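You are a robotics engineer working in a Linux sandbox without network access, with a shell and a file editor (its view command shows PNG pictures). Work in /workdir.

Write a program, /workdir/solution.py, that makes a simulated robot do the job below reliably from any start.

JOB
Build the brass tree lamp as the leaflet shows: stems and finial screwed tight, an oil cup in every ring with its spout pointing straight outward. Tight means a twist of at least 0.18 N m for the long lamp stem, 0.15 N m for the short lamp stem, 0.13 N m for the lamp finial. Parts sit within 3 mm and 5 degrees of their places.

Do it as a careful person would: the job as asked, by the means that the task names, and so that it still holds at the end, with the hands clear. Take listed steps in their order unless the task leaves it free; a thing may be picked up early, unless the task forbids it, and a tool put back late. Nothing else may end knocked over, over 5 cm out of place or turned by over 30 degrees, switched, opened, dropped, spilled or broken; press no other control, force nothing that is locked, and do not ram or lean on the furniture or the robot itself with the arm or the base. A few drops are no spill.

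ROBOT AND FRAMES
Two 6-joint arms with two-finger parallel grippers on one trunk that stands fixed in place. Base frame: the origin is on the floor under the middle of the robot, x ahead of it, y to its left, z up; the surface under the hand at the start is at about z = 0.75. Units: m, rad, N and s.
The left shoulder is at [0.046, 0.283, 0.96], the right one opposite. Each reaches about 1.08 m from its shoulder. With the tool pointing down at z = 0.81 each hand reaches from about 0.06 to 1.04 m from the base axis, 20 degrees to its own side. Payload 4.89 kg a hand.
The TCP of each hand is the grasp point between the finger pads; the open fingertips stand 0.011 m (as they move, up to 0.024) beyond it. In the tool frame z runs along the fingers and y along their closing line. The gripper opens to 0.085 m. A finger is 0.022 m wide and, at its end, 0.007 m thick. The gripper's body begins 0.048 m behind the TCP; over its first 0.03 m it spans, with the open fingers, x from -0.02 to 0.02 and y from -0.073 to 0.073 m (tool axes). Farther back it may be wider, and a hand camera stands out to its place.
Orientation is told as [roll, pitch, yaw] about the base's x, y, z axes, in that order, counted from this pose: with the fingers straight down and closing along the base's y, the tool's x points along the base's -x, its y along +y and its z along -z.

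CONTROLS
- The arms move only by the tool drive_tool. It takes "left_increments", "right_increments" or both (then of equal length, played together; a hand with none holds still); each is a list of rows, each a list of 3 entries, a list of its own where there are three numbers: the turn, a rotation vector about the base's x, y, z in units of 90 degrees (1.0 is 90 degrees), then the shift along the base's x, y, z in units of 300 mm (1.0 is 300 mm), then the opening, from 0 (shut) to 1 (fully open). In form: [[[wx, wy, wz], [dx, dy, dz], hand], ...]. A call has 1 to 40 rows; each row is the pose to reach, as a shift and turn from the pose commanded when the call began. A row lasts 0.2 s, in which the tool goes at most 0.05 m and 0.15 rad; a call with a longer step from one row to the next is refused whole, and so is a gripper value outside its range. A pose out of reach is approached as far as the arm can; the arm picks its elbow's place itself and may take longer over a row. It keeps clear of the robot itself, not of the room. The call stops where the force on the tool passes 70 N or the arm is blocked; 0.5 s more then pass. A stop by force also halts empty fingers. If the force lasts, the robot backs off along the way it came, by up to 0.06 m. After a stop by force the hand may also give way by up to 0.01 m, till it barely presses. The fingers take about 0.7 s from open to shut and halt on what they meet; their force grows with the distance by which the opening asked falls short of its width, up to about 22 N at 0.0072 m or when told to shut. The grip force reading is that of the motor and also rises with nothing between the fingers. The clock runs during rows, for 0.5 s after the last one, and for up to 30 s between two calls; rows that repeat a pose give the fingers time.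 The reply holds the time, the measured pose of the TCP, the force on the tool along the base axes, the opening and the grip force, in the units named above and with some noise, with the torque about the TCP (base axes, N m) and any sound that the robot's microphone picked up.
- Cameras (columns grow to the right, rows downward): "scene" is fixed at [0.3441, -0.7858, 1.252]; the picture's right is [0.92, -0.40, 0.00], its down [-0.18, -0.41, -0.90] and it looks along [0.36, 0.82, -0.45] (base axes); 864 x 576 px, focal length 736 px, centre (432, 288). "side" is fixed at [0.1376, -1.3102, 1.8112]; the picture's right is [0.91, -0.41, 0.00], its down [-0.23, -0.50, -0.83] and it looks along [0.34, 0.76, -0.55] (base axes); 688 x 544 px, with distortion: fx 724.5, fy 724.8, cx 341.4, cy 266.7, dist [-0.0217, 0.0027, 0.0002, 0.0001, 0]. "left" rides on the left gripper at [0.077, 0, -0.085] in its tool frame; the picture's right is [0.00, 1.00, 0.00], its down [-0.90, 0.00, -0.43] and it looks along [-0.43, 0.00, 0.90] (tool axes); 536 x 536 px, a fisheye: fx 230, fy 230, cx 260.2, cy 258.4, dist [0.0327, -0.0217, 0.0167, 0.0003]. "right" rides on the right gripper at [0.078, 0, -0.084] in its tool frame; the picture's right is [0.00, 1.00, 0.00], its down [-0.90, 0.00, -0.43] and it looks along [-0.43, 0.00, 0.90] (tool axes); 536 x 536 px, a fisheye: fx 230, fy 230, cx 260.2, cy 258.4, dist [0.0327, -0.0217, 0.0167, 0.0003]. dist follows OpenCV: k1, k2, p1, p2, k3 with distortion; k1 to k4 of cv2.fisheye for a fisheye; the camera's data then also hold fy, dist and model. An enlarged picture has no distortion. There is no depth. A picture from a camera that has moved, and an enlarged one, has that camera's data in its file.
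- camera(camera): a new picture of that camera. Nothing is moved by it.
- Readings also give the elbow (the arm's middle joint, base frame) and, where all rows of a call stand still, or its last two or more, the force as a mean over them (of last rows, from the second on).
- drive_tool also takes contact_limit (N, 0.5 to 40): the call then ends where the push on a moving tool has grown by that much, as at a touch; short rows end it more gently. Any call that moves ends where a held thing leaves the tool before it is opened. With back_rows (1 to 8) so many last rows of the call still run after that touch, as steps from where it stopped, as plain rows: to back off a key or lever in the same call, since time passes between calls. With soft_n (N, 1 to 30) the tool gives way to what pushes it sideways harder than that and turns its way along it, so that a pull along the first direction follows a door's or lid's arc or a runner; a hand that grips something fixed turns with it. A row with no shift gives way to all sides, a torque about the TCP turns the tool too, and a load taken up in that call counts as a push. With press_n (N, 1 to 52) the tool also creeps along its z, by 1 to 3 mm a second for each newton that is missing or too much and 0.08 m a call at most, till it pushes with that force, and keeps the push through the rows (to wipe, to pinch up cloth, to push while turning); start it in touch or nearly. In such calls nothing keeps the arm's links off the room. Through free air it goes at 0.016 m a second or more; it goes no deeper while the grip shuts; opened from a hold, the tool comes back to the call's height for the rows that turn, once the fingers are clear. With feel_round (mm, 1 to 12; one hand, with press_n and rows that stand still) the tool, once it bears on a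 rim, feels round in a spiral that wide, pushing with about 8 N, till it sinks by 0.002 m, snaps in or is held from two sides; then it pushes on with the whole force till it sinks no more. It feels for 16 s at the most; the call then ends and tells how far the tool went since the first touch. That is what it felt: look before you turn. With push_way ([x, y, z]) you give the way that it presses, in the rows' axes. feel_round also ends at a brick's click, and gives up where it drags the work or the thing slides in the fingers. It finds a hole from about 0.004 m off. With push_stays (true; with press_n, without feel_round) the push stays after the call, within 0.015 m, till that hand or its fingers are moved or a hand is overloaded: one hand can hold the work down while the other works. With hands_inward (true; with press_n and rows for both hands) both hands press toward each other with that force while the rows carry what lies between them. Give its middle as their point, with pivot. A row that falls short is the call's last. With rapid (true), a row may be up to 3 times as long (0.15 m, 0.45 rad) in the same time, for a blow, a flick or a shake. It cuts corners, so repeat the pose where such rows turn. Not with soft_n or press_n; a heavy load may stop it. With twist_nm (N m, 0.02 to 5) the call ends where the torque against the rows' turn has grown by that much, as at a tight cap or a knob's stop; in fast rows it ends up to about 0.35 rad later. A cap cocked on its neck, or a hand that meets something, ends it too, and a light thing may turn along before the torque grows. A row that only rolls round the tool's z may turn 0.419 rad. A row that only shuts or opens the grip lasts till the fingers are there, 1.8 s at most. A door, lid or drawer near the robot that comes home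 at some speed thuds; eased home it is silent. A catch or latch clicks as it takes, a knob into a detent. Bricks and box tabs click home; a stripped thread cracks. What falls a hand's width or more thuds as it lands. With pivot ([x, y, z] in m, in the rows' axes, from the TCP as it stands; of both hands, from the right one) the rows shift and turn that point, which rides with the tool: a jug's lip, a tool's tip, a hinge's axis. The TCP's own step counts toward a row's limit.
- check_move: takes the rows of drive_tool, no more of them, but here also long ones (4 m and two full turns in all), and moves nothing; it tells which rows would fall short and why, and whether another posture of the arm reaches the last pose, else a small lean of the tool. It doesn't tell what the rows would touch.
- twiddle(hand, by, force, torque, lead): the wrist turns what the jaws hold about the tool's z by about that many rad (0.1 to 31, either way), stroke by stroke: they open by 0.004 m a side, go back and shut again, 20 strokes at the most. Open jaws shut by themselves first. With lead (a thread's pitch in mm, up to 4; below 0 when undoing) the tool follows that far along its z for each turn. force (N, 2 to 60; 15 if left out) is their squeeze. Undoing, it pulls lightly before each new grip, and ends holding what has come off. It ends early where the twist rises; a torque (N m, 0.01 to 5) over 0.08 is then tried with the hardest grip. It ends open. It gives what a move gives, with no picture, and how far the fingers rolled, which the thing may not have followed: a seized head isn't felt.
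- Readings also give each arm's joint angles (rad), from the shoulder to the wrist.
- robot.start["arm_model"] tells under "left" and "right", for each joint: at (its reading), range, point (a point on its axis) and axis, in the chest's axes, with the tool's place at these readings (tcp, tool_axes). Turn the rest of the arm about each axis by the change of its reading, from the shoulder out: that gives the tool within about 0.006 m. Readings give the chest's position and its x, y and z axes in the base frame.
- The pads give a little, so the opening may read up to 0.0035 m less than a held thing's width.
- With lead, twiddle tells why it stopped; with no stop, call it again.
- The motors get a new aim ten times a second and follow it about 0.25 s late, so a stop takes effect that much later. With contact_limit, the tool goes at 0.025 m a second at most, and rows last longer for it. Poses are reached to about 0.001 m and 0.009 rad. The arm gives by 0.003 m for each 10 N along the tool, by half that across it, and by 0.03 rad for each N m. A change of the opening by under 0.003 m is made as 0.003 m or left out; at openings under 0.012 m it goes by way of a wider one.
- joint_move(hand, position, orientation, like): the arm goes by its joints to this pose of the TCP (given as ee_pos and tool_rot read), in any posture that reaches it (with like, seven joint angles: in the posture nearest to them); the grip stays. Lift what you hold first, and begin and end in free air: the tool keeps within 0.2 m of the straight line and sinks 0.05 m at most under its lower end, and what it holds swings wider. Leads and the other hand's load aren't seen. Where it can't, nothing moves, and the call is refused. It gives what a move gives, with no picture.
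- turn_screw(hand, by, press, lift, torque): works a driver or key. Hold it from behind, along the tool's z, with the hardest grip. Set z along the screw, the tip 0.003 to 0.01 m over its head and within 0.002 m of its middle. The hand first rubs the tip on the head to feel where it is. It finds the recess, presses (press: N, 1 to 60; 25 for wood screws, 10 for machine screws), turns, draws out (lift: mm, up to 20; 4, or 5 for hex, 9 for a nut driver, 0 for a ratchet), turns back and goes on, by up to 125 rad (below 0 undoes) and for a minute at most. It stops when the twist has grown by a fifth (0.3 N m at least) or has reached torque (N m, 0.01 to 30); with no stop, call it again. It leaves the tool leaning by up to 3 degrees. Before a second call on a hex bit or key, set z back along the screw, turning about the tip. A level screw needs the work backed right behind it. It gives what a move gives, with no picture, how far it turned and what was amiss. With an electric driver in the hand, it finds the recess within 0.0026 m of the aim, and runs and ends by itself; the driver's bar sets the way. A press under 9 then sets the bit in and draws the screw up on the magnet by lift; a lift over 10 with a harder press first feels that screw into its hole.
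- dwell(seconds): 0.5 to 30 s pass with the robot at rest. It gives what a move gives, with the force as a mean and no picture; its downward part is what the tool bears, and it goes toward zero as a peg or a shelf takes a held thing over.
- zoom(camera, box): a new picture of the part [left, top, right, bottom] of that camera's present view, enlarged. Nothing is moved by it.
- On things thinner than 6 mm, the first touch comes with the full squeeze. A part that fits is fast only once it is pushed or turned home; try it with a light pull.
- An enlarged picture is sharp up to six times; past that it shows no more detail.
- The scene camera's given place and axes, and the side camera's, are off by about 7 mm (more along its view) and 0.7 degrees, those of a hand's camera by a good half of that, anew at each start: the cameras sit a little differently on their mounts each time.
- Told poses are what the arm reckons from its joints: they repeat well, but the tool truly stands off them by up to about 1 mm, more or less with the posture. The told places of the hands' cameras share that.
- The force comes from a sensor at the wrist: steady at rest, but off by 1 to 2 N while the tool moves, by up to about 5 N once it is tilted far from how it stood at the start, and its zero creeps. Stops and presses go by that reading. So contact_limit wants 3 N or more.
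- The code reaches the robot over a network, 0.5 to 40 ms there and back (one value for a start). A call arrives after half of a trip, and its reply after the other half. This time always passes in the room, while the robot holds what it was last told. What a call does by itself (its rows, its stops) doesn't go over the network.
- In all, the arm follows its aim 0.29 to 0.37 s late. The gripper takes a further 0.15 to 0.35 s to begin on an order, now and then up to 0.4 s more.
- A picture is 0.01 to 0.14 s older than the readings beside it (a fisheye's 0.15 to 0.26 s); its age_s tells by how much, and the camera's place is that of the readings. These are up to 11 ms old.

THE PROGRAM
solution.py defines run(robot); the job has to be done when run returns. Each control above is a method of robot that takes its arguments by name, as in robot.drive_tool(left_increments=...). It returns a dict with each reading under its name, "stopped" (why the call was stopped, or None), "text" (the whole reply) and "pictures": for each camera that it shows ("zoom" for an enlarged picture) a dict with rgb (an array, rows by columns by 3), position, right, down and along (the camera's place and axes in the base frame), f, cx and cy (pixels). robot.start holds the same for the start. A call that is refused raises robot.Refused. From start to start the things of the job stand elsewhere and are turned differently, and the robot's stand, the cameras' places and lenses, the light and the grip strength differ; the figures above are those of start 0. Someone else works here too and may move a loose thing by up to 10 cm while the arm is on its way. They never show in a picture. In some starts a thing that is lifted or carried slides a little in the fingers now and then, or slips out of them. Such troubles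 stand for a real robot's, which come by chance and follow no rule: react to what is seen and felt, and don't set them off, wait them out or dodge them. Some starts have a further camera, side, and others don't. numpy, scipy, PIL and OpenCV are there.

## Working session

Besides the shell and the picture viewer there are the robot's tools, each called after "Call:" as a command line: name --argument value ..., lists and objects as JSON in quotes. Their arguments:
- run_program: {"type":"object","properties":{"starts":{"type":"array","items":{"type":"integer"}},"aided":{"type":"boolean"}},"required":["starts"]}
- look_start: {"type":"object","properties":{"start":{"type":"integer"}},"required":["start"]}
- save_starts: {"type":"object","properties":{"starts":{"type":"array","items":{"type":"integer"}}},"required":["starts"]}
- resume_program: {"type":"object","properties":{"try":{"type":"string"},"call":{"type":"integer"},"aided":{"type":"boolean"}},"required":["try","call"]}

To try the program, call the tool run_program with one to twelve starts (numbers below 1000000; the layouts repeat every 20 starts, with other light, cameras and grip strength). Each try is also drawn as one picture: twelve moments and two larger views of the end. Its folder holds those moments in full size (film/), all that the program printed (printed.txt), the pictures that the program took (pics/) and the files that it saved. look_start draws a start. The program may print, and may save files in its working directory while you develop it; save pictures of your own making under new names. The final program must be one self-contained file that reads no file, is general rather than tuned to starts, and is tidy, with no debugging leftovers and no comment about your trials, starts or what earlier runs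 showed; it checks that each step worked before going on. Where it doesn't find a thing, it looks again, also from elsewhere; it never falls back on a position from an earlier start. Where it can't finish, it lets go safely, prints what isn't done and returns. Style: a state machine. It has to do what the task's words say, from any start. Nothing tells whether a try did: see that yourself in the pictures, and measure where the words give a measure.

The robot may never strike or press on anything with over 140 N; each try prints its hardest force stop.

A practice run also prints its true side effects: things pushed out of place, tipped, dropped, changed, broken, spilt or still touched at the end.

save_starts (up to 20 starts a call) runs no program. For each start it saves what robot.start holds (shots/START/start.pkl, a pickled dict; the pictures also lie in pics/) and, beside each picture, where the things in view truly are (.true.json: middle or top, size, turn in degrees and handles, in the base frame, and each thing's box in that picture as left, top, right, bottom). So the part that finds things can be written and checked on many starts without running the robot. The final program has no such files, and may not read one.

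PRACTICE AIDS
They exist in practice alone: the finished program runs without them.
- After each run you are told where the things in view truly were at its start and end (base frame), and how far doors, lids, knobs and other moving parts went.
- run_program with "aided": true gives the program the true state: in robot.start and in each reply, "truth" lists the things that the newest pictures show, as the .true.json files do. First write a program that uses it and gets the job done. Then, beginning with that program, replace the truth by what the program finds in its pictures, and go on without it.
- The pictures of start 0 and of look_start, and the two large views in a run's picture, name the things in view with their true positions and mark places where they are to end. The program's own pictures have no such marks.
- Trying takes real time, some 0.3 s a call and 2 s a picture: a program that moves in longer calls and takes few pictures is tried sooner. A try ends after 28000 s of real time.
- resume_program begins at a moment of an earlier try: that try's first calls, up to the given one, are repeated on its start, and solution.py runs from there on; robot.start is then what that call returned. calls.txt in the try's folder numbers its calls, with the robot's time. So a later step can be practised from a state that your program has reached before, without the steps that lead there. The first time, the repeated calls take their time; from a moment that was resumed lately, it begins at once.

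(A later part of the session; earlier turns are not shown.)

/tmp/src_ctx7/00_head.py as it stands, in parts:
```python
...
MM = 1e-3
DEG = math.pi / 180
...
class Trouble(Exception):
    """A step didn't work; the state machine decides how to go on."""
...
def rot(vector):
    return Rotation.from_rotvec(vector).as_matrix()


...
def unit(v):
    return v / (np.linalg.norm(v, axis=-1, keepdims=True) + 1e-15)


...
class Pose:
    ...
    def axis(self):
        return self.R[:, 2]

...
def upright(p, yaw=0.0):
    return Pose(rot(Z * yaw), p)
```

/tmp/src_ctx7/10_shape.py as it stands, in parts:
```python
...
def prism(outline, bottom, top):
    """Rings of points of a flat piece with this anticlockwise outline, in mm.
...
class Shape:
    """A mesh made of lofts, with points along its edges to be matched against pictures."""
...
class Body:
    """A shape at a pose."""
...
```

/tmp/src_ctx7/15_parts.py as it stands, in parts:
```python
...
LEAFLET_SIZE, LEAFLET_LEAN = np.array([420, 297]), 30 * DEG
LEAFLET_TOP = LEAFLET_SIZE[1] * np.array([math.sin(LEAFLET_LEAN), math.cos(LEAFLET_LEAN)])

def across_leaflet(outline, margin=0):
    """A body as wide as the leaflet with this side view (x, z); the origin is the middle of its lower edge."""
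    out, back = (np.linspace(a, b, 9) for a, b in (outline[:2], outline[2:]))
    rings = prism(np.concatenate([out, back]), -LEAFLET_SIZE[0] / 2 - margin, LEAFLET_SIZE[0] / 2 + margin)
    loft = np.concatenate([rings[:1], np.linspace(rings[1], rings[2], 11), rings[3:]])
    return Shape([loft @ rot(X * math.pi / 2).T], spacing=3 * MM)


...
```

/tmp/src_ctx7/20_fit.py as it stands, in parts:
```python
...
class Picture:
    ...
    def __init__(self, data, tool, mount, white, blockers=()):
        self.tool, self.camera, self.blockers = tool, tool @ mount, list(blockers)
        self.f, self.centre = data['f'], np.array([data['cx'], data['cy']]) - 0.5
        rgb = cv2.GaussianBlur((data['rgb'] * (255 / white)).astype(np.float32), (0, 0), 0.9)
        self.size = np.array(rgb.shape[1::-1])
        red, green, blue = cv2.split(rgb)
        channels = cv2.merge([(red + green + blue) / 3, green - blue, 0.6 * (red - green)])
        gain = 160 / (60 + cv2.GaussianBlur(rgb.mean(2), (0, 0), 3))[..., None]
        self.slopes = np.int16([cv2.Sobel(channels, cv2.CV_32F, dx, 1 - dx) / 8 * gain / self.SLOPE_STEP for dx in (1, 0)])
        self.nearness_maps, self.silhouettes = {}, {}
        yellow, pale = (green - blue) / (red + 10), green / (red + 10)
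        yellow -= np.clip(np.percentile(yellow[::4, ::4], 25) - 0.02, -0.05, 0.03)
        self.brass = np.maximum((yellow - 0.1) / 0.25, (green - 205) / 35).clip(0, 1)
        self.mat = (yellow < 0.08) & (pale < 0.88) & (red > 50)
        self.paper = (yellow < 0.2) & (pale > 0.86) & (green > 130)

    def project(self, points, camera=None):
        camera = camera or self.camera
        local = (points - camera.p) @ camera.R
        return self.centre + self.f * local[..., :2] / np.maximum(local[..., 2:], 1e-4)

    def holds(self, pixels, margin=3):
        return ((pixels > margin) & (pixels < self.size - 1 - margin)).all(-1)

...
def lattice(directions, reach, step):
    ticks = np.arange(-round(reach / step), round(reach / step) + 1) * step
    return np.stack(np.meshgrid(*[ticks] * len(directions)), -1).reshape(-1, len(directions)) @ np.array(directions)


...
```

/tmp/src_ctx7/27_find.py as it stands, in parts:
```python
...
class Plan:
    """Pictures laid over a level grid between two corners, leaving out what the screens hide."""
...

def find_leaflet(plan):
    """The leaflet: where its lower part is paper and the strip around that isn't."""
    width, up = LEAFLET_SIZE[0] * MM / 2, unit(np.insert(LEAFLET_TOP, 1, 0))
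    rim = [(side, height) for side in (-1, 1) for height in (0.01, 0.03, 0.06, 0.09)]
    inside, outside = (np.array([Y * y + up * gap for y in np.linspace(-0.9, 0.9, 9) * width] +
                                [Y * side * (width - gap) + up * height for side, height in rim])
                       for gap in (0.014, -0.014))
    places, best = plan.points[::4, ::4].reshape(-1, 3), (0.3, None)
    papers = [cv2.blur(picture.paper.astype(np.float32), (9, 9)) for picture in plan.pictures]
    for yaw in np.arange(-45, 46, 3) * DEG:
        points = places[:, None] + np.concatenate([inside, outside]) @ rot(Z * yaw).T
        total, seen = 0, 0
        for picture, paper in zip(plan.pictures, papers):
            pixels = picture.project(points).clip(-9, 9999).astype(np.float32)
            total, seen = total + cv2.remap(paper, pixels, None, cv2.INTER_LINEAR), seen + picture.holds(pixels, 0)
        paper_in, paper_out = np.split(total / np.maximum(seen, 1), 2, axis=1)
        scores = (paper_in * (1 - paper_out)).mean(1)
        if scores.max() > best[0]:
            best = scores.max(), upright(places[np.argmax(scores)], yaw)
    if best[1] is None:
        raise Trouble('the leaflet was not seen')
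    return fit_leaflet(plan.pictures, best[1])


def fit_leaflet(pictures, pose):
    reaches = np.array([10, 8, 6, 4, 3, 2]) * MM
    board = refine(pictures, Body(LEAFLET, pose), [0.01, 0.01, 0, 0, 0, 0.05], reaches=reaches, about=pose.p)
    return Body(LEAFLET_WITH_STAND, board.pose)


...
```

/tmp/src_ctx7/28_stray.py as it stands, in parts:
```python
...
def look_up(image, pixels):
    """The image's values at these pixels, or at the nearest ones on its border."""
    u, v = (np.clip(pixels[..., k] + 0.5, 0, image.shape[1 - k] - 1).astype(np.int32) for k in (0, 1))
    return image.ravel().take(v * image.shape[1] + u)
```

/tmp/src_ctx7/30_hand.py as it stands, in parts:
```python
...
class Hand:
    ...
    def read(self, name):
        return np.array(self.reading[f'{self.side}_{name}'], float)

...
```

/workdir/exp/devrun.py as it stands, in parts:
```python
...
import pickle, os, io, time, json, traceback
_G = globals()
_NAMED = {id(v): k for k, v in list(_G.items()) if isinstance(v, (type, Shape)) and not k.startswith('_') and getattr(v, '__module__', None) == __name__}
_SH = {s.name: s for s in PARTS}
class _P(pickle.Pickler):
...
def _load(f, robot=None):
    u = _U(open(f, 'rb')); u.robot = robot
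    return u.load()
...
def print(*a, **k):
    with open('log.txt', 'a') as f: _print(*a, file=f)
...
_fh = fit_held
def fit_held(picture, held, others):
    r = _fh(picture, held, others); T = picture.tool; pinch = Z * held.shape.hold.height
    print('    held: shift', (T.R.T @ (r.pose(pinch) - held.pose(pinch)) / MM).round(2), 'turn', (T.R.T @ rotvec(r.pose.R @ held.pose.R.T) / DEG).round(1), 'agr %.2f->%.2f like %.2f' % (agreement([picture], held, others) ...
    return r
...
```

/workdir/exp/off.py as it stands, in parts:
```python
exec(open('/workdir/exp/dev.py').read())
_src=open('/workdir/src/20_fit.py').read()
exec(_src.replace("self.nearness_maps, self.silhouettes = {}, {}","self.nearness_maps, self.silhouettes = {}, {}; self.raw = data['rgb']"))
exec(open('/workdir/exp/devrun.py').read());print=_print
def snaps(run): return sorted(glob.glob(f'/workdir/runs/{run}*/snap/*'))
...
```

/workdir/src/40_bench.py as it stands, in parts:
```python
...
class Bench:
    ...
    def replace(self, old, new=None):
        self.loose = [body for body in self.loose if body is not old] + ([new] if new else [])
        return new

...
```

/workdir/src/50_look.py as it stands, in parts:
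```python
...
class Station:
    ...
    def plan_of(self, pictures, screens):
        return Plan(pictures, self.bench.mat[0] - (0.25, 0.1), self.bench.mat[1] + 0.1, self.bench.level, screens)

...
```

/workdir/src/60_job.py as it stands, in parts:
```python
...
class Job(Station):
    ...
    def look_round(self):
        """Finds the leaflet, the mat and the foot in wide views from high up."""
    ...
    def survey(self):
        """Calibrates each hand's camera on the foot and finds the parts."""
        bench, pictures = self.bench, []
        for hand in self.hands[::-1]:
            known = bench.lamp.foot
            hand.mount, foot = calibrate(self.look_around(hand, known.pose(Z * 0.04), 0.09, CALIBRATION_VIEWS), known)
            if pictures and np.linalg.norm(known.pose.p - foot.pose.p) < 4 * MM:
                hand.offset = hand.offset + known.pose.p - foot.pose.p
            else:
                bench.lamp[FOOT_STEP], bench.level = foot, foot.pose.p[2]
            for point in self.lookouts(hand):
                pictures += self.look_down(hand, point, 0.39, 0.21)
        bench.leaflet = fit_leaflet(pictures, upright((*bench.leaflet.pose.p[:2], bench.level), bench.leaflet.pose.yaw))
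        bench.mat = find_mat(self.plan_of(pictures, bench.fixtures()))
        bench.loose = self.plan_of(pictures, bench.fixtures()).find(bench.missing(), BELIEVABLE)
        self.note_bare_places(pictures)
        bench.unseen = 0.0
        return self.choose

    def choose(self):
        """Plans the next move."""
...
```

```bash
cd /workdir && python3 - <<'E'
def sub(f, a, b):
    s = open(f).read(); assert s.count(a) == 1, (f, a, s.count(a)); open(f, 'w').write(s.replace(a, b))
s = open('src/27_find.py').read()
i, j = s.index('def find_leaflet(plan):'), s.index('def fit_held(')
s = s[:i] + '''def paper_edges(pictures, places, yaw, gap):
    """For the leaflet at each of these places: how much paler it is inside its lower edge and sides than outside, up to 1."""
    width, up = LEAFLET_SIZE[0] * MM / 2, unit(np.insert(LEAFLET_TOP, 1, 0))
    sides = list(itertools.product((-1, 1), np.linspace(0.02, 0.12, 5)))
    rims = np.array([[Y * y + up * inset for y in np.linspace(-0.9, 0.9, 12) * width] +
                     [Y * side * (width - inset) + up * height for side, height in sides] for inset in (gap, -gap)])
    total, seen = 0, 0
    for picture in pictures:
        pixels = picture.project(places[:, None] + rims[:, None] @ rot(Z * yaw).T)
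        (inside, outside), shown = look_up(picture.blue, pixels).astype(float), picture.holds(pixels).all(0)
        total, seen = total + shown * np.clip(4 * (inside - outside) / (inside + outside + 20), -1, 1), seen + shown
    return (total / np.maximum(seen, 1)).mean(1)


def find_leaflet(plan):
    """The leaflet, sought all over the plan and then ever more finely."""
    places, yaws = plan.points[::5, ::5].reshape(-1, 3), np.arange(-45, 46, 3) * DEG
    for gap in (14 * MM, 7 * MM, 3 * MM):
        scores = np.array([paper_edges(plan.pictures, places, yaw, gap) for yaw in yaws])
        i, j = np.unravel_index(np.argmax(scores), scores.shape)
        if scores[i, j] < 0.55:
            raise Trouble('the leaflet was not seen')
        pose = upright(places[j], yaws[i])
        places, yaws = pose.p + lattice([X, Y], 1.5 * gap, gap / 6), pose.yaw + lattice([1], 6 * gap, gap)
    return Body(LEAFLET, pose)


''' + s[j:]
open('src/27_find.py', 'w').write(s)
sub('src/20_fit.py', "        self.paper = (yellow < 0.2) & (pale > 0.86) & (green > 130)\n", "        self.blue = blue.clip(0, 255).astype(np.uint8)\n")
s = open('src/15_parts.py').read()
i = s.index('def across_leaflet(')
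print(s[i-200:])
s = s[:i] + '''def leaflet_with_stand():
    """The room that the leaflet and its stand take up; the origin is the middle of the leaflet's lower edge."""
    back, face = np.linspace((LEAFLET_TOP[0] + 10, 0), LEAFLET_TOP + (10, 0), 9), np.linspace(LEAFLET_TOP, (0, 0), 9)
    rings = prism(np.concatenate([back, face]), -LEAFLET_SIZE[0] / 2 - 4, LEAFLET_SIZE[0] / 2 + 4)
    loft = np.concatenate([rings[:1], np.linspace(rings[1], rings[2], 11), rings[3:]])
    return Shape([loft @ rot(X * math.pi / 2).T], spacing=3 * MM)


LEAFLET = leaflet_with_stand()
'''
open('src/15_parts.py', 'w').write(s)
sub('src/60_job.py', "bench.leaflet = fit_leaflet(pictures, upright((*bench.leaflet.pose.p[:2], bench.level), bench.leaflet.pose.yaw))", "bench.leaflet = find_leaflet(self.plan_of(pictures, ()))")
sub('exp/devrun.py', "_G = globals()\n", "_G = globals()\nLEAFLET_WITH_STAND = LEAFLET\n")
E
grep -n "LEAFLET\|\.paper" src/*.py | cut -c1-140
cat > exp/r9.py <<'E'
exec(open('/workdir/exp/off.py').read())
_pe = paper_edges; S = {}
def paper_edges(pictures, places, yaw, gap):
    r = _pe(pictures, places, yaw, gap)
    far = np.linalg.norm((places - TRUE)[:, :2], axis=1) > 0.06
    S[gap] = max(S.get(gap, -1), r.max()); S['far'] = max(S.get('far', -1), r[far].max(initial=-1))
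    return r
k, n = int(sys.argv[1]), int(sys.argv[2])
for d in sorted(glob.glob('/workdir/runs/0[23]*'))[::-1][k::n]:
    fs = sorted(glob.glob(d + '/snap/*look_round.pics')); ss = sorted(glob.glob(d + '/snap/*survey.pics')); cs = sorted(glob.glob(d + '/snap/*choose.pkl'))
    if not (fs and cs): continue
    job = _load(cs[0])[0]; b = job.bench; (x0, y0), (x1, y1) = b.mat
    TRUE = np.array((round((x0 + 0.363) * 20) / 20, round(((y0 + y1) / 2) * 20) / 20 - 0.006, 0.759))
    out = d[14:].ljust(14)
    sv = _load(ss[0]); mounts = {}
    sv = [P for P in sv if abs(P.camera.p[2] - 0.759 - 0.39) < 0.004 and P.camera.axis[2] < -0.8]
    for plan in (Plan(_load(fs[0]), (0.4, -0.65), (1.15, 0.65), 0.75), job.plan_of(sv, ())):
        S.clear(); t = time.time()
        try: L = find_leaflet(plan); out += ' | %d %s %.1f' % (len(plan.pictures), ((L.pose.p - TRUE) / MM)[:2].round(), L.pose.yaw / DEG)
        except Trouble: out += ' | none'
        out += ' ' + ' '.join('%.2f' % v for v in S.values()) + ' %.0fs' % (time.time() - t)
    print(out, flush=True)
E
(python3 exp/r9.py 0 2 > /tmp/a.txt 2>&1 &  python3 exp/r9.py 1 2 > /tmp/b.txt 2>&1; wait); cat /tmp/a.txt /tmp/b.txt
```

```text
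IERS), **dict.fromkeys(TIERS + SPINDLES, 1)})

LEAFLET_SIZE, LEAFLET_LEAN = np.array([420, 297]), 30 * DEG
LEAFLET_TOP = LEAFLET_SIZE[1] * np.array([math.sin(LEAFLET_LEAN), math.cos(LEAFLET_LEAN)])


def across_leaflet(outline, margin=0):
    """A body as wide as the leaflet with this side view (x, z); the origin is the middle of its lower edge."""
    out, back = (np.linspace(a, b, 9) for a, b in (outline[:2], outline[2:]))
    rings = prism(np.concatenate([out, back]), -LEAFLET_SIZE[0] / 2 - margin, LEAFLET_SIZE[0] / 2 + margin)
    loft = np.concatenate([rings[:1], np.linspace(rings[1], rings[2], 11), rings[3:]])
    return Shape([loft @ rot(X * math.pi / 2).T], spacing=3 * MM)


LEAFLET = across_leaflet([(2, 0), LEAFLET_TOP + (2, 0), LEAFLET_TOP, (0, 0)])
LEAFLET_WITH_STAND = across_leaflet([(LEAFLET_TOP[0] + 10, 0), LEAFLET_TOP + (10, 0), LEAFLET_TOP, (0, 0)], 4)

src/15_parts.py:105:LEAFLET_SIZE, LEAFLET_LEAN = np.array([420, 297]), 30 * DEG
src/15_parts.py:106:LEAFLET_TOP = LEAFLET_SIZE[1] * np.array([math.sin(LEAFLET_LEAN), math.cos(LEAFLET_LEAN)])
src/15_parts.py:111:    back, face = np.linspace((LEAFLET_TOP[0] + 10, 0), LEAFLET_TOP + (10, 0), 9), np.linspace(LEAFLET_TOP, (0, 0), 9)
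src/15_parts.py:112:    rings = prism(np.concatenate([back, face]), -LEAFLET_SIZE[0] / 2 - 4, LEAFLET_SIZE[0] / 2 + 4)
src/15_parts.py:117:LEAFLET = leaflet_with_stand()
src/27_find.py:157:    width, up = LEAFLET_SIZE[0] * MM / 2, unit(np.insert(LEAFLET_TOP, 1, 0))
src/27_find.py:179:    return Body(LEAFLET, pose)
037_start5154  | 2 [9. 8.] 0.0 1.00 0.58 0.88 0.74 2s | 12 [2. 2.] -0.0 0.93 0.55 0.93 0.90 11s
037_start5111  | 2 [6. 4.] 0.0 0.91 0.64 0.82 0.67 2s | 12 [2. 0.] -0.0 0.92 0.56 0.91 0.88 11s
037_start5066  | 2 [7. 2.] 0.2 0.88 0.61 0.81 0.76 2s | 12 [-2.  2.] 0.4 0.90 0.52 0.92 0.78 11s
037_start5021  | 2 [8. 7.] 0.0 0.99 0.66 0.90 0.71 2s | 12 [ 0. -1.] 0.0 0.93 0.56 0.93 0.85 11s
036_start4149  | 2 [15. 11.] -0.0 0.94 0.63 0.81 0.70 2s | 12 [2. 0.] 0.4 0.90 0.53 0.89 0.86 11s
036_start4105  | 2 [12. -3.] 0.4 0.97 0.66 0.88 0.75 2s | 12 [2. 2.] 0.0 0.93 0.55 0.92 0.85 11s
036_start4063  | 2 [ 4. -0.] 0.4 0.97 0.62 0.88 0.71 2s | 12 [ 2. -0.] 0.0 0.91 0.56 0.90 0.91 12s
036_start4032  | 2 [9. 1.] 0.0 0.98 0.63 0.96 0.73 2s | 12 [-0.  0.] 0.0 0.93 0.56 0.94 0.89 11s
030_start3139  | 2 [4. 2.] -0.0 0.91 0.60 0.90 0.76 2s | 12 [-2.  0.] 0.0 0.96 0.61 0.95 0.80 11s
030_start3095  | 2 [7. 1.] -0.4 0.98 0.63 0.90 0.82 2s | 12 [0. 2.] 0.0 0.93 0.56 0.93 0.80 11s
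030_start3052  | 2 [ 5. -1.] 0.0 0.84 0.59 0.84 0.62 2s | 12 [-0. -0.] -0.0 0.91 0.50 0.92 0.89 11s
030_start3010  | 2 [12.  3.] 0.0 0.83 0.68 0.80 0.67 2s | 12 [1. 0.] 0.0 0.84 0.54 0.88 0.88 12s
028_start2226  | 2 [14.  1.] 0.0 0.91 0.66 0.89 0.77 2s | 12 [2. 0.] -0.0 0.89 0.52 0.90 0.79 11s
028_start2157  | 2 [5. 5.] 0.0 0.91 0.61 0.90 0.79 2s | 12 [-0. -2.] 0.0 0.94 0.60 0.93 0.73 11s
028_start2073  | 2 [12. 10.] -0.4 0.95 0.63 0.82 0.78 2s | 12 [2. 2.] 0.0 0.92 0.54 0.90 0.85 12s
027_start3     | 2 [6. 2.] 0.4 1.00 0.60 0.90 0.75 2s | 12 [2. 0.] 0.0 0.91 0.55 0.89 0.85 11s
024_start8     | 2 [6. 2.] 0.4 1.00 0.62 0.97 0.73 2s | 12 [ 2. -1.] -0.0 0.91 0.57 0.91 0.90 12s
024_start13    | 2 [7. 1.] -0.4 0.86 0.57 0.86 0.58 2s | 13 [-0.  0.] 0.0 0.92 0.52 0.89 0.77 12s
023_start6     | 2 [9. 3.] 0.0 0.94 0.61 0.82 0.78 2s | 12 [-0.  0.] 0.0 0.91 0.56 0.91 0.88 11s
023_start17    | 2 [10. -1.] 0.2 0.94 0.57 0.94 0.74 2s | 13 [-1. -3.] 0.0 0.93 0.56 0.94 0.72 13s
023_start15    | 2 [9. 6.] 0.4 0.94 0.60 0.91 0.79 2s | 12 [-0.  0.] 0.0 0.91 0.56 0.92 0.89 11s
021_start7     | 2 [12.  3.] -0.4 0.92 0.58 0.90 0.72 2s | 12 [-0.  0.] -0.0 0.94 0.58 0.92 0.87 12s
021_start11    | 2 [7. 1.] -0.4 0.98 0.62 0.89 0.79 2s | 12 [ 0. -1.] 0.4 0.93 0.54 0.91 0.79 11s
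037_start5133  | 2 [11. -0.] -0.0 0.94 0.58 0.86 0.67 2s | 12 [ 0. -0.] -0.0 0.92 0.53 0.89 0.80 11s
037_start5088  | 2 [15. -5.] 0.4 0.93 0.65 0.79 0.72 2s | 12 [3. 0.] 0.0 0.89 0.55 0.91 0.89 11s
037_start5042  | 2 [4. 4.] 0.8 1.00 0.65 1.00 0.82 2s | 12 [-1.  0.] 0.4 0.90 0.56 0.88 0.86 11s
037_start5000  | none 0.96 0.59 0.76 0.44 2s | 12 [-0. -1.] -0.0 0.93 0.55 0.91 0.86 11s
036_start4127  | 2 [6. 0.] 0.0 0.96 0.65 0.91 0.84 2s | 12 [-0.  0.] -0.0 0.91 0.57 0.92 0.88 11s
036_start4084  | 2 [ 8. -7.] -0.8 0.99 0.60 0.87 0.75 2s | 12 [ 1. -1.] 0.0 0.87 0.56 0.89 0.89 12s
036_start4058  | 2 [14. -6.] 0.4 0.95 0.63 0.95 0.62 2s | 12 [2. 2.] 0.0 0.91 0.56 0.91 0.91 11s
036_start4010  | 2 [9. 2.] -1.8 0.96 0.61 0.89 0.63 2s | 12 [1. 0.] -0.0 0.85 0.55 0.89 0.89 12s
030_start3141  | 2 [9. 7.] 0.0 0.97 0.61 0.88 0.78 2s | 12 [2. 0.] 0.0 0.91 0.57 0.91 0.87 11s
030_start3118  | 2 [5. 1.] -0.0 0.98 0.65 0.89 0.85 2s | 12 [-0.  1.] -0.0 0.91 0.58 0.91 0.88 11s
030_start3073  | 2 [11.  6.] 0.8 0.96 0.66 0.81 0.75 2s | 12 [ 0. -1.] 0.0 0.92 0.51 0.90 0.85 12s
030_start3031  | 2 [11.  0.] -0.2 0.94 0.58 0.88 0.64 2s | 12 [2. 0.] -0.0 0.92 0.54 0.91 0.85 12s
028_start2214  | 2 [6. 3.] 0.0 0.99 0.60 0.96 0.76 2s | 12 [-2. -1.] 0.0 0.95 0.54 0.94 0.85 11s
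028_start2136  | 2 [ 6. -1.] -0.4 0.89 0.66 0.90 0.75 2s | 12 [-0.  0.] 0.4 0.96 0.61 0.94 0.76 11s
028_start2094  | 2 [1. 1.] 0.0 0.96 0.63 0.88 0.60 2s | 12 [0. 0.] 0.0 0.93 0.53 0.92 0.81 11s
024_start2     | 2 [12. 10.] -0.4 1.00 0.62 0.96 0.78 2s | 12 [2. 2.] 0.4 0.89 0.54 0.90 0.87 11s
024_start0     | 2 [ 5. -0.] 1.6 0.95 0.61 0.90 0.59 2s | 12 [2. 0.] -0.0 0.92 0.55 0.92 0.86 11s
023_start19    | none 0.88 0.59 0.73 0.49 2s | 12 [-2. -1.] 0.4 0.97 0.63 0.95 0.78 11s
023_start16    | 2 [-1. -0.] 0.4 0.95 0.60 0.92 0.84 2s | 12 [-2.  0.] 0.0 0.92 0.59 0.92 0.74 11s
023_start14    | none 0.97 0.61 0.88 0.50 2s | 13 [-2. -1.] 0.0 0.91 0.54 0.94 0.88 13s
021_start9     | 2 [7. 1.] 0.6 1.00 0.62 0.95 0.79 2s | 12 [-0.  2.] -0.0 0.89 0.52 0.88 0.81 12s
021_start12    | 2 [  6. -12.] -0.0 0.95 0.66 0.88 0.70 2s | 12 [-2.  0.] -0.0 0.94 0.56 0.93 0.82 11s
```

```bash
cd /workdir && ls && cat src/27_find.py && cat exp/r9.py
```

```text
__pycache__
build.sh
exp
mont.py
pics
runs
shots
solution.py
src
start0
v


# ---------------------------------------------------------------- finding things on the table

CELL = 2 * MM
BELIEVABLE, CONVINCING = 0.58, 0.68


def disc(radius):
    return cv2.getStructuringElement(cv2.MORPH_ELLIPSE, (2 * round(radius / CELL) + 1,) * 2)


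@functools.cache
def templates(shape, rest):
    """For each turn of a resting shape: its pose, and a filter that answers to its outline from above."""
    count = max(1, math.ceil(rest.period * shape.radius / (7 * MM)))
    half = math.ceil((np.linalg.norm(rest.pose(shape.vertices)[:, :2], axis=1).max() + 10 * MM) / CELL)
    result = []
    for k in range(count):
        pose = upright(np.zeros(3), k * rest.period / count) @ rest.pose
        corners = (pose(shape.vertices)[:, :2] / CELL + half + 0.5) * 4 - 0.5
        fine = fill(np.zeros((8 * half + 4,) * 2, np.float32), corners[shape.triangles])
        inside = cv2.resize(fine, None, fx=0.25, fy=0.25, interpolation=cv2.INTER_AREA)
        around = cv2.dilate(inside, disc(8 * MM)) - inside
        result.append((pose, inside / inside.sum() - around / around.sum()))
    return result


class Plan:
    """Pictures laid over a level grid between two corners, leaving out what the screens hide."""

    def __init__(self, pictures, low, high, level, screens=()):
        self.pictures, self.screens, self.low, self.level = pictures, list(screens), np.array(low[:2]), level
        x, y = np.meshgrid(*[np.arange(a, b, CELL) for a, b in zip(low[:2], high[:2])])
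        self.points = np.dstack([x, y, np.full(x.shape, level)])
        self.brass, self.taken, self.open = {}, np.zeros(x.shape, np.uint8), []
        for picture in pictures:
            covered = picture.silhouette(self.screens + picture.blockers)
            self.open.append(1 - cv2.dilate(covered, np.ones((5, 5))))

    def layer(self, height, image_of):
        """The mean of the pictures' values in each cell at this height, and how many see the cell."""
        total, seen = np.zeros((2, *self.points.shape[:2]), np.float32)
        for picture, visible in zip(self.pictures, map(np.float32, self.open)):
            pixels = picture.project(self.points + height * Z).clip(-9, 9999).astype(np.float32)
            total += cv2.remap(image_of(picture) * visible, pixels, None, cv2.INTER_LINEAR)
            seen += cv2.remap(visible, pixels, None, cv2.INTER_LINEAR)
        return total / np.maximum(seen, 0.5), seen

    def cells(self, points):
        """Rows and columns of the cells under these points."""
        cell = np.round((points[..., :2] - self.low) / CELL).astype(int)
        return cell[..., 1].clip(0, self.points.shape[0] - 1), cell[..., 0].clip(0, self.points.shape[1] - 1)

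    def candidates(self, shape, rest, most):
        """The likeliest places of a shape resting this way."""
        if rest.height not in self.brass:
            self.brass[rest.height] = self.layer(rest.height, lambda picture: picture.brass)[0]
        brass = self.brass[rest.height] * (1 - self.taken)
        turns = templates(shape, rest)
        answers = np.array([cv2.filter2D(brass, -1, kernel, borderType=cv2.BORDER_CONSTANT) for _, kernel in turns])
        best = answers.max(0)
        rows, columns = np.nonzero((best > 0.33) & (best == cv2.dilate(best, disc(14 * MM))))
        for k in np.argsort(-best[rows, columns])[:most]:
            pose = turns[np.argmax(answers[:, rows[k], columns[k]])][0]
            yield Body(shape, pose.shifted(self.points[rows[k], columns[k]]))

    def views_of(self, body):
        """The pictures that show the body best."""
        def worth(k):
            picture = self.pictures[k]
            pixels = picture.project(body.skin[::20])[None].clip(-9, 9999).astype(np.float32)
            shown = cv2.remap(self.open[k], pixels, None, cv2.INTER_LINEAR).mean()
            return shown ** 3 * picture.pixels_per_metre(body.middle) * (shown > 0.4)
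        return [self.pictures[k] for k in sorted(range(len(self.pictures)), key=worth)[::-1][:3] if worth(k)]

    def find(self, wanted, least):
        """Bodies for as many of the wanted shapes as the pictures bear out. Large ones are sought first."""
        found = []
        for group in (TIERS, [CUP], SPINDLES):
            trials = []
            for shape in (s for s in group if wanted[s] > 0):
                for rest in shape.rests:
                    for body in self.candidates(shape, rest, wanted[shape] + len(group)):
                        views, others = self.views_of(body), self.screens + found
                        body = fit_resting(views, body, others)
                        trials.append((merit(views, body, others), body))
            for worth, body in sorted(trials, key=lambda trial: -trial[0]):
                if worth > least and sum(b.shape is body.shape for b in found) < wanted[body.shape]:
                    if self.taken[self.cells(body.skin)].mean() < 0.25:
                        self.taken[self.cells(body.skin)] = 1
                        self.taken = cv2.morphologyEx(self.taken, cv2.MORPH_CLOSE, disc(CELL))
                        found.append(body)
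        return found


def fit_resting(pictures, body, others, reach=3 * MM):
    """The body at its best pose on its support, within about this reach of where it is."""
    turns = [0] if body.shape not in TIERS and body.pose.tilt < 20 * DEG else np.arange(-2, 3)
    poses = [body.pose.turned(Z * k * reach / 2 / body.shape.radius, body.pose.p) for k in turns]
    body = search(pictures, body, poses, lattice([X, Y], reach, 1 * MM), 1 * MM, others)
    if body.shape is CUP:
        body = find_spout(pictures, refine(pictures, body, [3 * MM, 3 * MM, 0, 0, 0, 0], others, REACHES[1:4]), others)
    return refine(pictures, body, [3 * MM, 3 * MM, 0, 0, 0, 0.1], others, about=body.pose.p)


def find_spout(pictures, cup, others):
    """The cup turned about its own axis as the pictures show it: sought all round, then finely."""
    for turns, shifts in ((np.arange(0, 360, 6), np.zeros((1, 3))), (np.arange(-9, 10, 1.5), lattice([X, Y], 1 * MM, 0.5 * MM))):
        cup = search(pictures, cup, [cup.pose.turned(cup.pose.axis * turn * DEG) for turn in turns], shifts, 0.7 * MM, others)
    return cup


def find_arms(pictures, tier, span, others):
    """The turn about its own axis, up to span either way, with which a tier matches the pictures best."""
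    turns, shifts = lattice([1], span, 0.7 * MM / tier.shape.reach), lattice([X, Y], 1 * MM, 0.5 * MM)
    return max(turns, key=lambda turn: slide(pictures, tier.at(tier.pose.turned(tier.pose.axis * turn)), shifts, 0.7 * MM, others).max())


class Specks:
    def __init__(self, skin):
        self.skin = skin


def find_specks(plan, mat):
    """The pegs and whatever else is on the mat but isn't among the plan's screens."""
    busy, seen = plan.layer(4 * MM, lambda p: np.sqrt(((p.slopes * p.SLOPE_STEP) ** 2).sum((0, 3))))
    inside = within(plan.points, mat).astype(np.uint8)
    for body in plan.screens:
        inside[plan.cells(body.skin)] = 0
    return Specks(plan.points[(busy > 7) & (seen > 0.9) & (cv2.erode(inside, disc(10 * MM)) > 0)] + 6 * MM * Z)


def within(points, box, margin=0.0):
    return ((points[..., :2] > box[0] + margin) & (points[..., :2] < box[1] - margin)).all(-1)


def find_mat(plan):
    """The near right and far left corners of the mat: the box in which most of what is seen has its colour."""
    def best_run(votes):
        total = np.cumsum(np.r_[0, votes])
        end = np.argmax(total - np.minimum.accumulate(total))
        return slice(np.argmin(total[:end + 1]), end)

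    mat, seen = plan.layer(0, lambda picture: picture.mat)
    votes, rows = np.where(seen > 0.5, mat - 0.5, -0.01), slice(None)
    for _ in range(3):
        columns = best_run(votes[rows].sum(0))
        rows = best_run(votes[:, columns].sum(1))
    if min(rows.stop - rows.start, columns.stop - columns.start) * CELL < 0.2:
        raise Trouble('the mat was not seen')
    return plan.points[[rows.start, rows.stop - 1], [columns.start, columns.stop - 1], :2]


def paper_edges(pictures, places, yaw, gap):
    """For the leaflet at each of these places: how much paler it is inside its lower edge and sides than outside, up to 1."""
    width, up = LEAFLET_SIZE[0] * MM / 2, unit(np.insert(LEAFLET_TOP, 1, 0))
    sides = list(itertools.product((-1, 1), np.linspace(0.02, 0.12, 5)))
    rims = np.array([[Y * y + up * inset for y in np.linspace(-0.9, 0.9, 12) * width] +
                     [Y * side * (width - inset) + up * height for side, height in sides] for inset in (gap, -gap)])
    total, seen = 0, 0
    for picture in pictures:
        pixels = picture.project(places[:, None] + rims[:, None] @ rot(Z * yaw).T)
        (inside, outside), shown = look_up(picture.blue, pixels).astype(float), picture.holds(pixels).all(0)
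        total, seen = total + shown * np.clip(4 * (inside - outside) / (inside + outside + 20), -1, 1), seen + shown
    return (total / np.maximum(seen, 1)).mean(1)


def find_leaflet(plan):
    """The leaflet, sought all over the plan and then ever more finely."""
    places, yaws = plan.points[::5, ::5].reshape(-1, 3), np.arange(-45, 46, 3) * DEG
    for gap in (14 * MM, 7 * MM, 3 * MM):
        scores = np.array([paper_edges(plan.pictures, places, yaw, gap) for yaw in yaws])
        i, j = np.unravel_index(np.argmax(scores), scores.shape)
        if scores[i, j] < 0.55:
            raise Trouble('the leaflet was not seen')
        pose = upright(places[j], yaws[i])
        places, yaws = pose.p + lattice([X, Y], 1.5 * gap, gap / 6), pose.yaw + lattice([1], 6 * gap, gap)
    return Body(LEAFLET, pose)


def fit_held(picture, held, others):
    """A part in the fingers at its best pose. It may have turned, slid along the pads or swung between them."""
    if held.shape in TIERS:
        held = held.at(held.pose.turned(held.pose.axis * find_arms([picture], held, 20 * DEG, others)))
    tool, pinch = picture.tool, held.pose(Z * held.shape.hold.height)
    spread = [3 * MM, 0.3 * MM, 3 * MM, 1.5 * DEG, 6 * DEG, 3 * DEG]
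    poses = [held.pose.turned(tool.R[:, 1] * turn, pinch) for turn in np.arange(-24, 25, 4) * DEG]
    slid = search([picture], held, poses, lattice([tool.R[:, 0], tool.axis], 9 * MM, 1 * MM), 0.8 * MM, others)
    held, slid = (refine([picture], body, spread, others, REACHES[1:], pinch, tool.R) for body in (held, slid))
    return slid if agreement([picture], slid, others) > agreement([picture], held, others) + 0.02 else held


def fit_seated(pictures, body, others):
    """A cup or spindle on the lamp at its best pose. It may point another way or stand high, if that fits clearly better."""
    astray = find_spout(pictures, body, others) if body.shape is CUP else body
    astray = search(pictures, astray, [astray.pose], np.linspace(0 * Z, 7 * MM * Z, 15), 0.7 * MM, others)
    spread = [1 * MM, 1 * MM, 1 * MM, 1 * DEG, 1 * DEG, 5 * DEG * (body.shape is CUP)]
    body, astray = (refine(pictures, start, spread, others, REACHES[1:], start.pose.p) for start in (body, astray))
    return astray if agreement(pictures, astray, others) > agreement(pictures, body, others) + 0.02 else body
exec(open('/workdir/exp/off.py').read())
_pe = paper_edges; S = {}
def paper_edges(pictures, places, yaw, gap):
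    r = _pe(pictures, places, yaw, gap)
    far = np.linalg.norm((places - TRUE)[:, :2], axis=1) > 0.06
    S[gap] = max(S.get(gap, -1), r.max()); S['far'] = max(S.get('far', -1), r[far].max(initial=-1))
    return r
k, n = int(sys.argv[1]), int(sys.argv[2])
for d in sorted(glob.glob('/workdir/runs/0[23]*'))[::-1][k::n]:
    fs = sorted(glob.glob(d + '/snap/*look_round.pics')); ss = sorted(glob.glob(d + '/snap/*survey.pics')); cs = sorted(glob.glob(d + '/snap/*choose.pkl'))
    if not (fs and cs): continue
    job = _load(cs[0])[0]; b = job.bench; (x0, y0), (x1, y1) = b.mat
    TRUE = np.array((round((x0 + 0.363) * 20) / 20, round(((y0 + y1) / 2) * 20) / 20 - 0.006, 0.759))
    out = d[14:].ljust(14)
    sv = _load(ss[0]); mounts = {}
    sv = [P for P in sv if abs(P.camera.p[2] - 0.759 - 0.39) < 0.004 and P.camera.axis[2] < -0.8]
    for plan in (Plan(_load(fs[0]), (0.4, -0.65), (1.15, 0.65), 0.75), job.plan_of(sv, ())):
        S.clear(); t = time.time()
        try: L = find_leaflet(plan); out += ' | %d %s %.1f' % (len(plan.pictures), ((L.pose.p - TRUE) / MM)[:2].round(), L.pose.yaw / DEG)
        except Trouble: out += ' | none'
        out += ' ' + ' '.join('%.2f' % v for v in S.values()) + ' %.0fs' % (time.time() - t)
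    print(out, flush=True)
```

```bash
cd /workdir && python - <<'E'
p='src/27_find.py'
s=open(p).read()
s=s.replace('''    for gap in (14 * MM, 7 * MM, 3 * MM):
        scores = np.array([paper_edges(plan.pictures, places, yaw, gap) for yaw in yaws])
        i, j = np.unravel_index(np.argmax(scores), scores.shape)
        if scores[i, j] < 0.55:
''','''    for gap, least in ((14 * MM, 0.7), (7 * MM, 0.4), (3 * MM, 0)):
        scores = np.array([paper_edges(plan.pictures, places, yaw, gap) for yaw in yaws])
        i, j = np.unravel_index(np.argmax(scores), scores.shape)
        if scores[i, j] < least:
''')
open(p,'w').write(s)
E
./build.sh exp/devrun.py; cat exp/off.py | head -40; (python exp/r9.py 0 2 > /tmp/r9a.txt 2>&1 & python exp/r9.py 1 2 > /tmp/r9b.txt 2>&1; wait); cat /tmp/r9a.txt /tmp/r9b.txt
```

```text
exec(open('/workdir/exp/dev.py').read())
_src=open('/workdir/src/20_fit.py').read()
exec(_src.replace("self.nearness_maps, self.silhouettes = {}, {}","self.nearness_maps, self.silhouettes = {}, {}; self.raw = data['rgb']"))
exec(open('/workdir/exp/devrun.py').read());print=_print
def snaps(run): return sorted(glob.glob(f'/workdir/runs/{run}*/snap/*'))
def snap(run,key): return _load([f for f in snaps(run) if key in f.split('/')[-1]][0])
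037_start5154  | 2 [9. 8.] 0.0 1.00 0.58 0.88 0.74 2s | 12 [2. 2.] -0.0 0.93 0.55 0.93 0.90 11s
037_start5111  | 2 [6. 4.] 0.0 0.91 0.64 0.82 0.67 2s | 12 [2. 0.] -0.0 0.92 0.56 0.91 0.88 11s
037_start5066  | 2 [7. 2.] 0.2 0.88 0.61 0.81 0.76 2s | 12 [-2.  2.] 0.4 0.90 0.52 0.92 0.78 11s
037_start5021  | 2 [8. 7.] 0.0 0.99 0.66 0.90 0.71 2s | 12 [ 0. -1.] 0.0 0.93 0.56 0.93 0.85 11s
036_start4149  | 2 [15. 11.] -0.0 0.94 0.63 0.81 0.70 2s | 12 [2. 0.] 0.4 0.90 0.53 0.89 0.86 11s
036_start4105  | 2 [12. -3.] 0.4 0.97 0.66 0.88 0.75 2s | 12 [2. 2.] 0.0 0.93 0.55 0.92 0.85 11s
036_start4063  | 2 [ 4. -0.] 0.4 0.97 0.62 0.88 0.71 2s | 12 [ 2. -0.] 0.0 0.91 0.56 0.90 0.91 12s
036_start4032  | 2 [9. 1.] 0.0 0.98 0.63 0.96 0.73 2s | 12 [-0.  0.] 0.0 0.93 0.56 0.94 0.89 11s
030_start3139  | 2 [4. 2.] -0.0 0.91 0.60 0.90 0.76 2s | 12 [-2.  0.] 0.0 0.96 0.61 0.95 0.80 12s
030_start3095  | 2 [7. 1.] -0.4 0.98 0.63 0.90 0.82 2s | 12 [0. 2.] 0.0 0.93 0.56 0.93 0.80 12s
030_start3052  | 2 [ 5. -1.] 0.0 0.84 0.59 0.84 0.62 2s | 12 [-0. -0.] -0.0 0.91 0.50 0.92 0.89 11s
030_start3010  | 2 [12.  3.] 0.0 0.83 0.68 0.80 0.67 2s | 12 [1. 0.] 0.0 0.84 0.54 0.88 0.88 12s
028_start2226  | 2 [14.  1.] 0.0 0.91 0.66 0.89 0.77 2s | 12 [2. 0.] -0.0 0.89 0.52 0.90 0.79 12s
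028_start2157  | 2 [5. 5.] 0.0 0.91 0.61 0.90 0.79 2s | 12 [-0. -2.] 0.0 0.94 0.60 0.93 0.73 12s
028_start2073  | 2 [12. 10.] -0.4 0.95 0.63 0.82 0.78 2s | 12 [2. 2.] 0.0 0.92 0.54 0.90 0.85 12s
027_start3     | 2 [6. 2.] 0.4 1.00 0.60 0.90 0.75 2s | 12 [2. 0.] 0.0 0.91 0.55 0.89 0.85 11s
024_start8     | 2 [6. 2.] 0.4 1.00 0.62 0.97 0.73 2s | 12 [ 2. -1.] -0.0 0.91 0.57 0.91 0.90 11s
024_start13    | 2 [7. 1.] -0.4 0.86 0.57 0.86 0.58 2s | 13 [-0.  0.] 0.0 0.92 0.52 0.89 0.77 13s
023_start6     | 2 [9. 3.] 0.0 0.94 0.61 0.82 0.78 2s | 12 [-0.  0.] 0.0 0.91 0.56 0.91 0.88 12s
023_start17    | 2 [10. -1.] 0.2 0.94 0.57 0.94 0.74 2s | 13 [-1. -3.] 0.0 0.93 0.56 0.94 0.72 12s
023_start15    | 2 [9. 6.] 0.4 0.94 0.60 0.91 0.79 2s | 12 [-0.  0.] 0.0 0.91 0.56 0.92 0.89 11s
021_start7     | 2 [12.  3.] -0.4 0.92 0.58 0.90 0.72 2s | 12 [-0.  0.] -0.0 0.94 0.58 0.92 0.87 11s
021_start11    | 2 [7. 1.] -0.4 0.98 0.62 0.89 0.79 2s | 12 [ 0. -1.] 0.4 0.93 0.54 0.91 0.79 11s
037_start5133  | 2 [11. -0.] -0.0 0.94 0.58 0.86 0.67 2s | 12 [ 0. -0.] -0.0 0.92 0.53 0.89 0.80 11s
037_start5088  | 2 [15. -5.] 0.4 0.93 0.65 0.79 0.72 2s | 12 [3. 0.] 0.0 0.89 0.55 0.91 0.89 11s
037_start5042  | 2 [4. 4.] 0.8 1.00 0.65 1.00 0.82 2s | 12 [-1.  0.] 0.4 0.90 0.56 0.88 0.86 11s
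037_start5000  | 2 [ 1. -2.] -0.0 0.96 0.59 0.76 0.44 2s | 12 [-0. -1.] -0.0 0.93 0.55 0.91 0.86 11s
036_start4127  | 2 [6. 0.] 0.0 0.96 0.65 0.91 0.84 2s | 12 [-0.  0.] -0.0 0.91 0.57 0.92 0.88 11s
036_start4084  | 2 [ 8. -7.] -0.8 0.99 0.60 0.87 0.75 2s | 12 [ 1. -1.] 0.0 0.87 0.56 0.89 0.89 11s
036_start4058  | 2 [14. -6.] 0.4 0.95 0.63 0.95 0.62 2s | 12 [2. 2.] 0.0 0.91 0.56 0.91 0.91 12s
036_start4010  | 2 [9. 2.] -1.8 0.96 0.61 0.89 0.63 2s | 12 [1. 0.] -0.0 0.85 0.55 0.89 0.89 11s
030_start3141  | 2 [9. 7.] 0.0 0.97 0.61 0.88 0.78 2s | 12 [2. 0.] 0.0 0.91 0.57 0.91 0.87 11s
030_start3118  | 2 [5. 1.] -0.0 0.98 0.65 0.89 0.85 2s | 12 [-0.  1.] -0.0 0.91 0.58 0.91 0.88 12s
030_start3073  | 2 [11.  6.] 0.8 0.96 0.66 0.81 0.75 2s | 12 [ 0. -1.] 0.0 0.92 0.51 0.90 0.85 11s
030_start3031  | 2 [11.  0.] -0.2 0.94 0.58 0.88 0.64 2s | 12 [2. 0.] -0.0 0.92 0.54 0.91 0.85 12s
028_start2214  | 2 [6. 3.] 0.0 0.99 0.60 0.96 0.76 2s | 12 [-2. -1.] 0.0 0.95 0.54 0.94 0.85 12s
028_start2136  | 2 [ 6. -1.] -0.4 0.89 0.66 0.90 0.75 2s | 12 [-0.  0.] 0.4 0.96 0.61 0.94 0.76 12s
028_start2094  | 2 [1. 1.] 0.0 0.96 0.63 0.88 0.60 2s | 12 [0. 0.] 0.0 0.93 0.53 0.92 0.81 11s
024_start2     | 2 [12. 10.] -0.4 1.00 0.62 0.96 0.78 2s | 12 [2. 2.] 0.4 0.89 0.54 0.90 0.87 11s
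024_start0     | 2 [ 5. -0.] 1.6 0.95 0.61 0.90 0.59 2s | 12 [2. 0.] -0.0 0.92 0.55 0.92 0.86 11s
023_start19    | 2 [2. 3.] 2.0 0.88 0.59 0.73 0.49 2s | 12 [-2. -1.] 0.4 0.97 0.63 0.95 0.78 11s
023_start16    | 2 [-1. -0.] 0.4 0.95 0.60 0.92 0.84 2s | 12 [-2.  0.] 0.0 0.92 0.59 0.92 0.74 11s
023_start14    | 2 [  8. -10.] 1.6 0.97 0.61 0.88 0.50 2s | 13 [-2. -1.] 0.0 0.91 0.54 0.94 0.88 12s
021_start9     | 2 [7. 1.] 0.6 1.00 0.62 0.95 0.79 2s | 12 [-0.  2.] -0.0 0.89 0.52 0.88 0.81 11s
021_start12    | 2 [  6. -12.] -0.0 0.95 0.66 0.88 0.70 2s | 12 [-2.  0.] -0.0 0.94 0.56 0.93 0.82 11s
```

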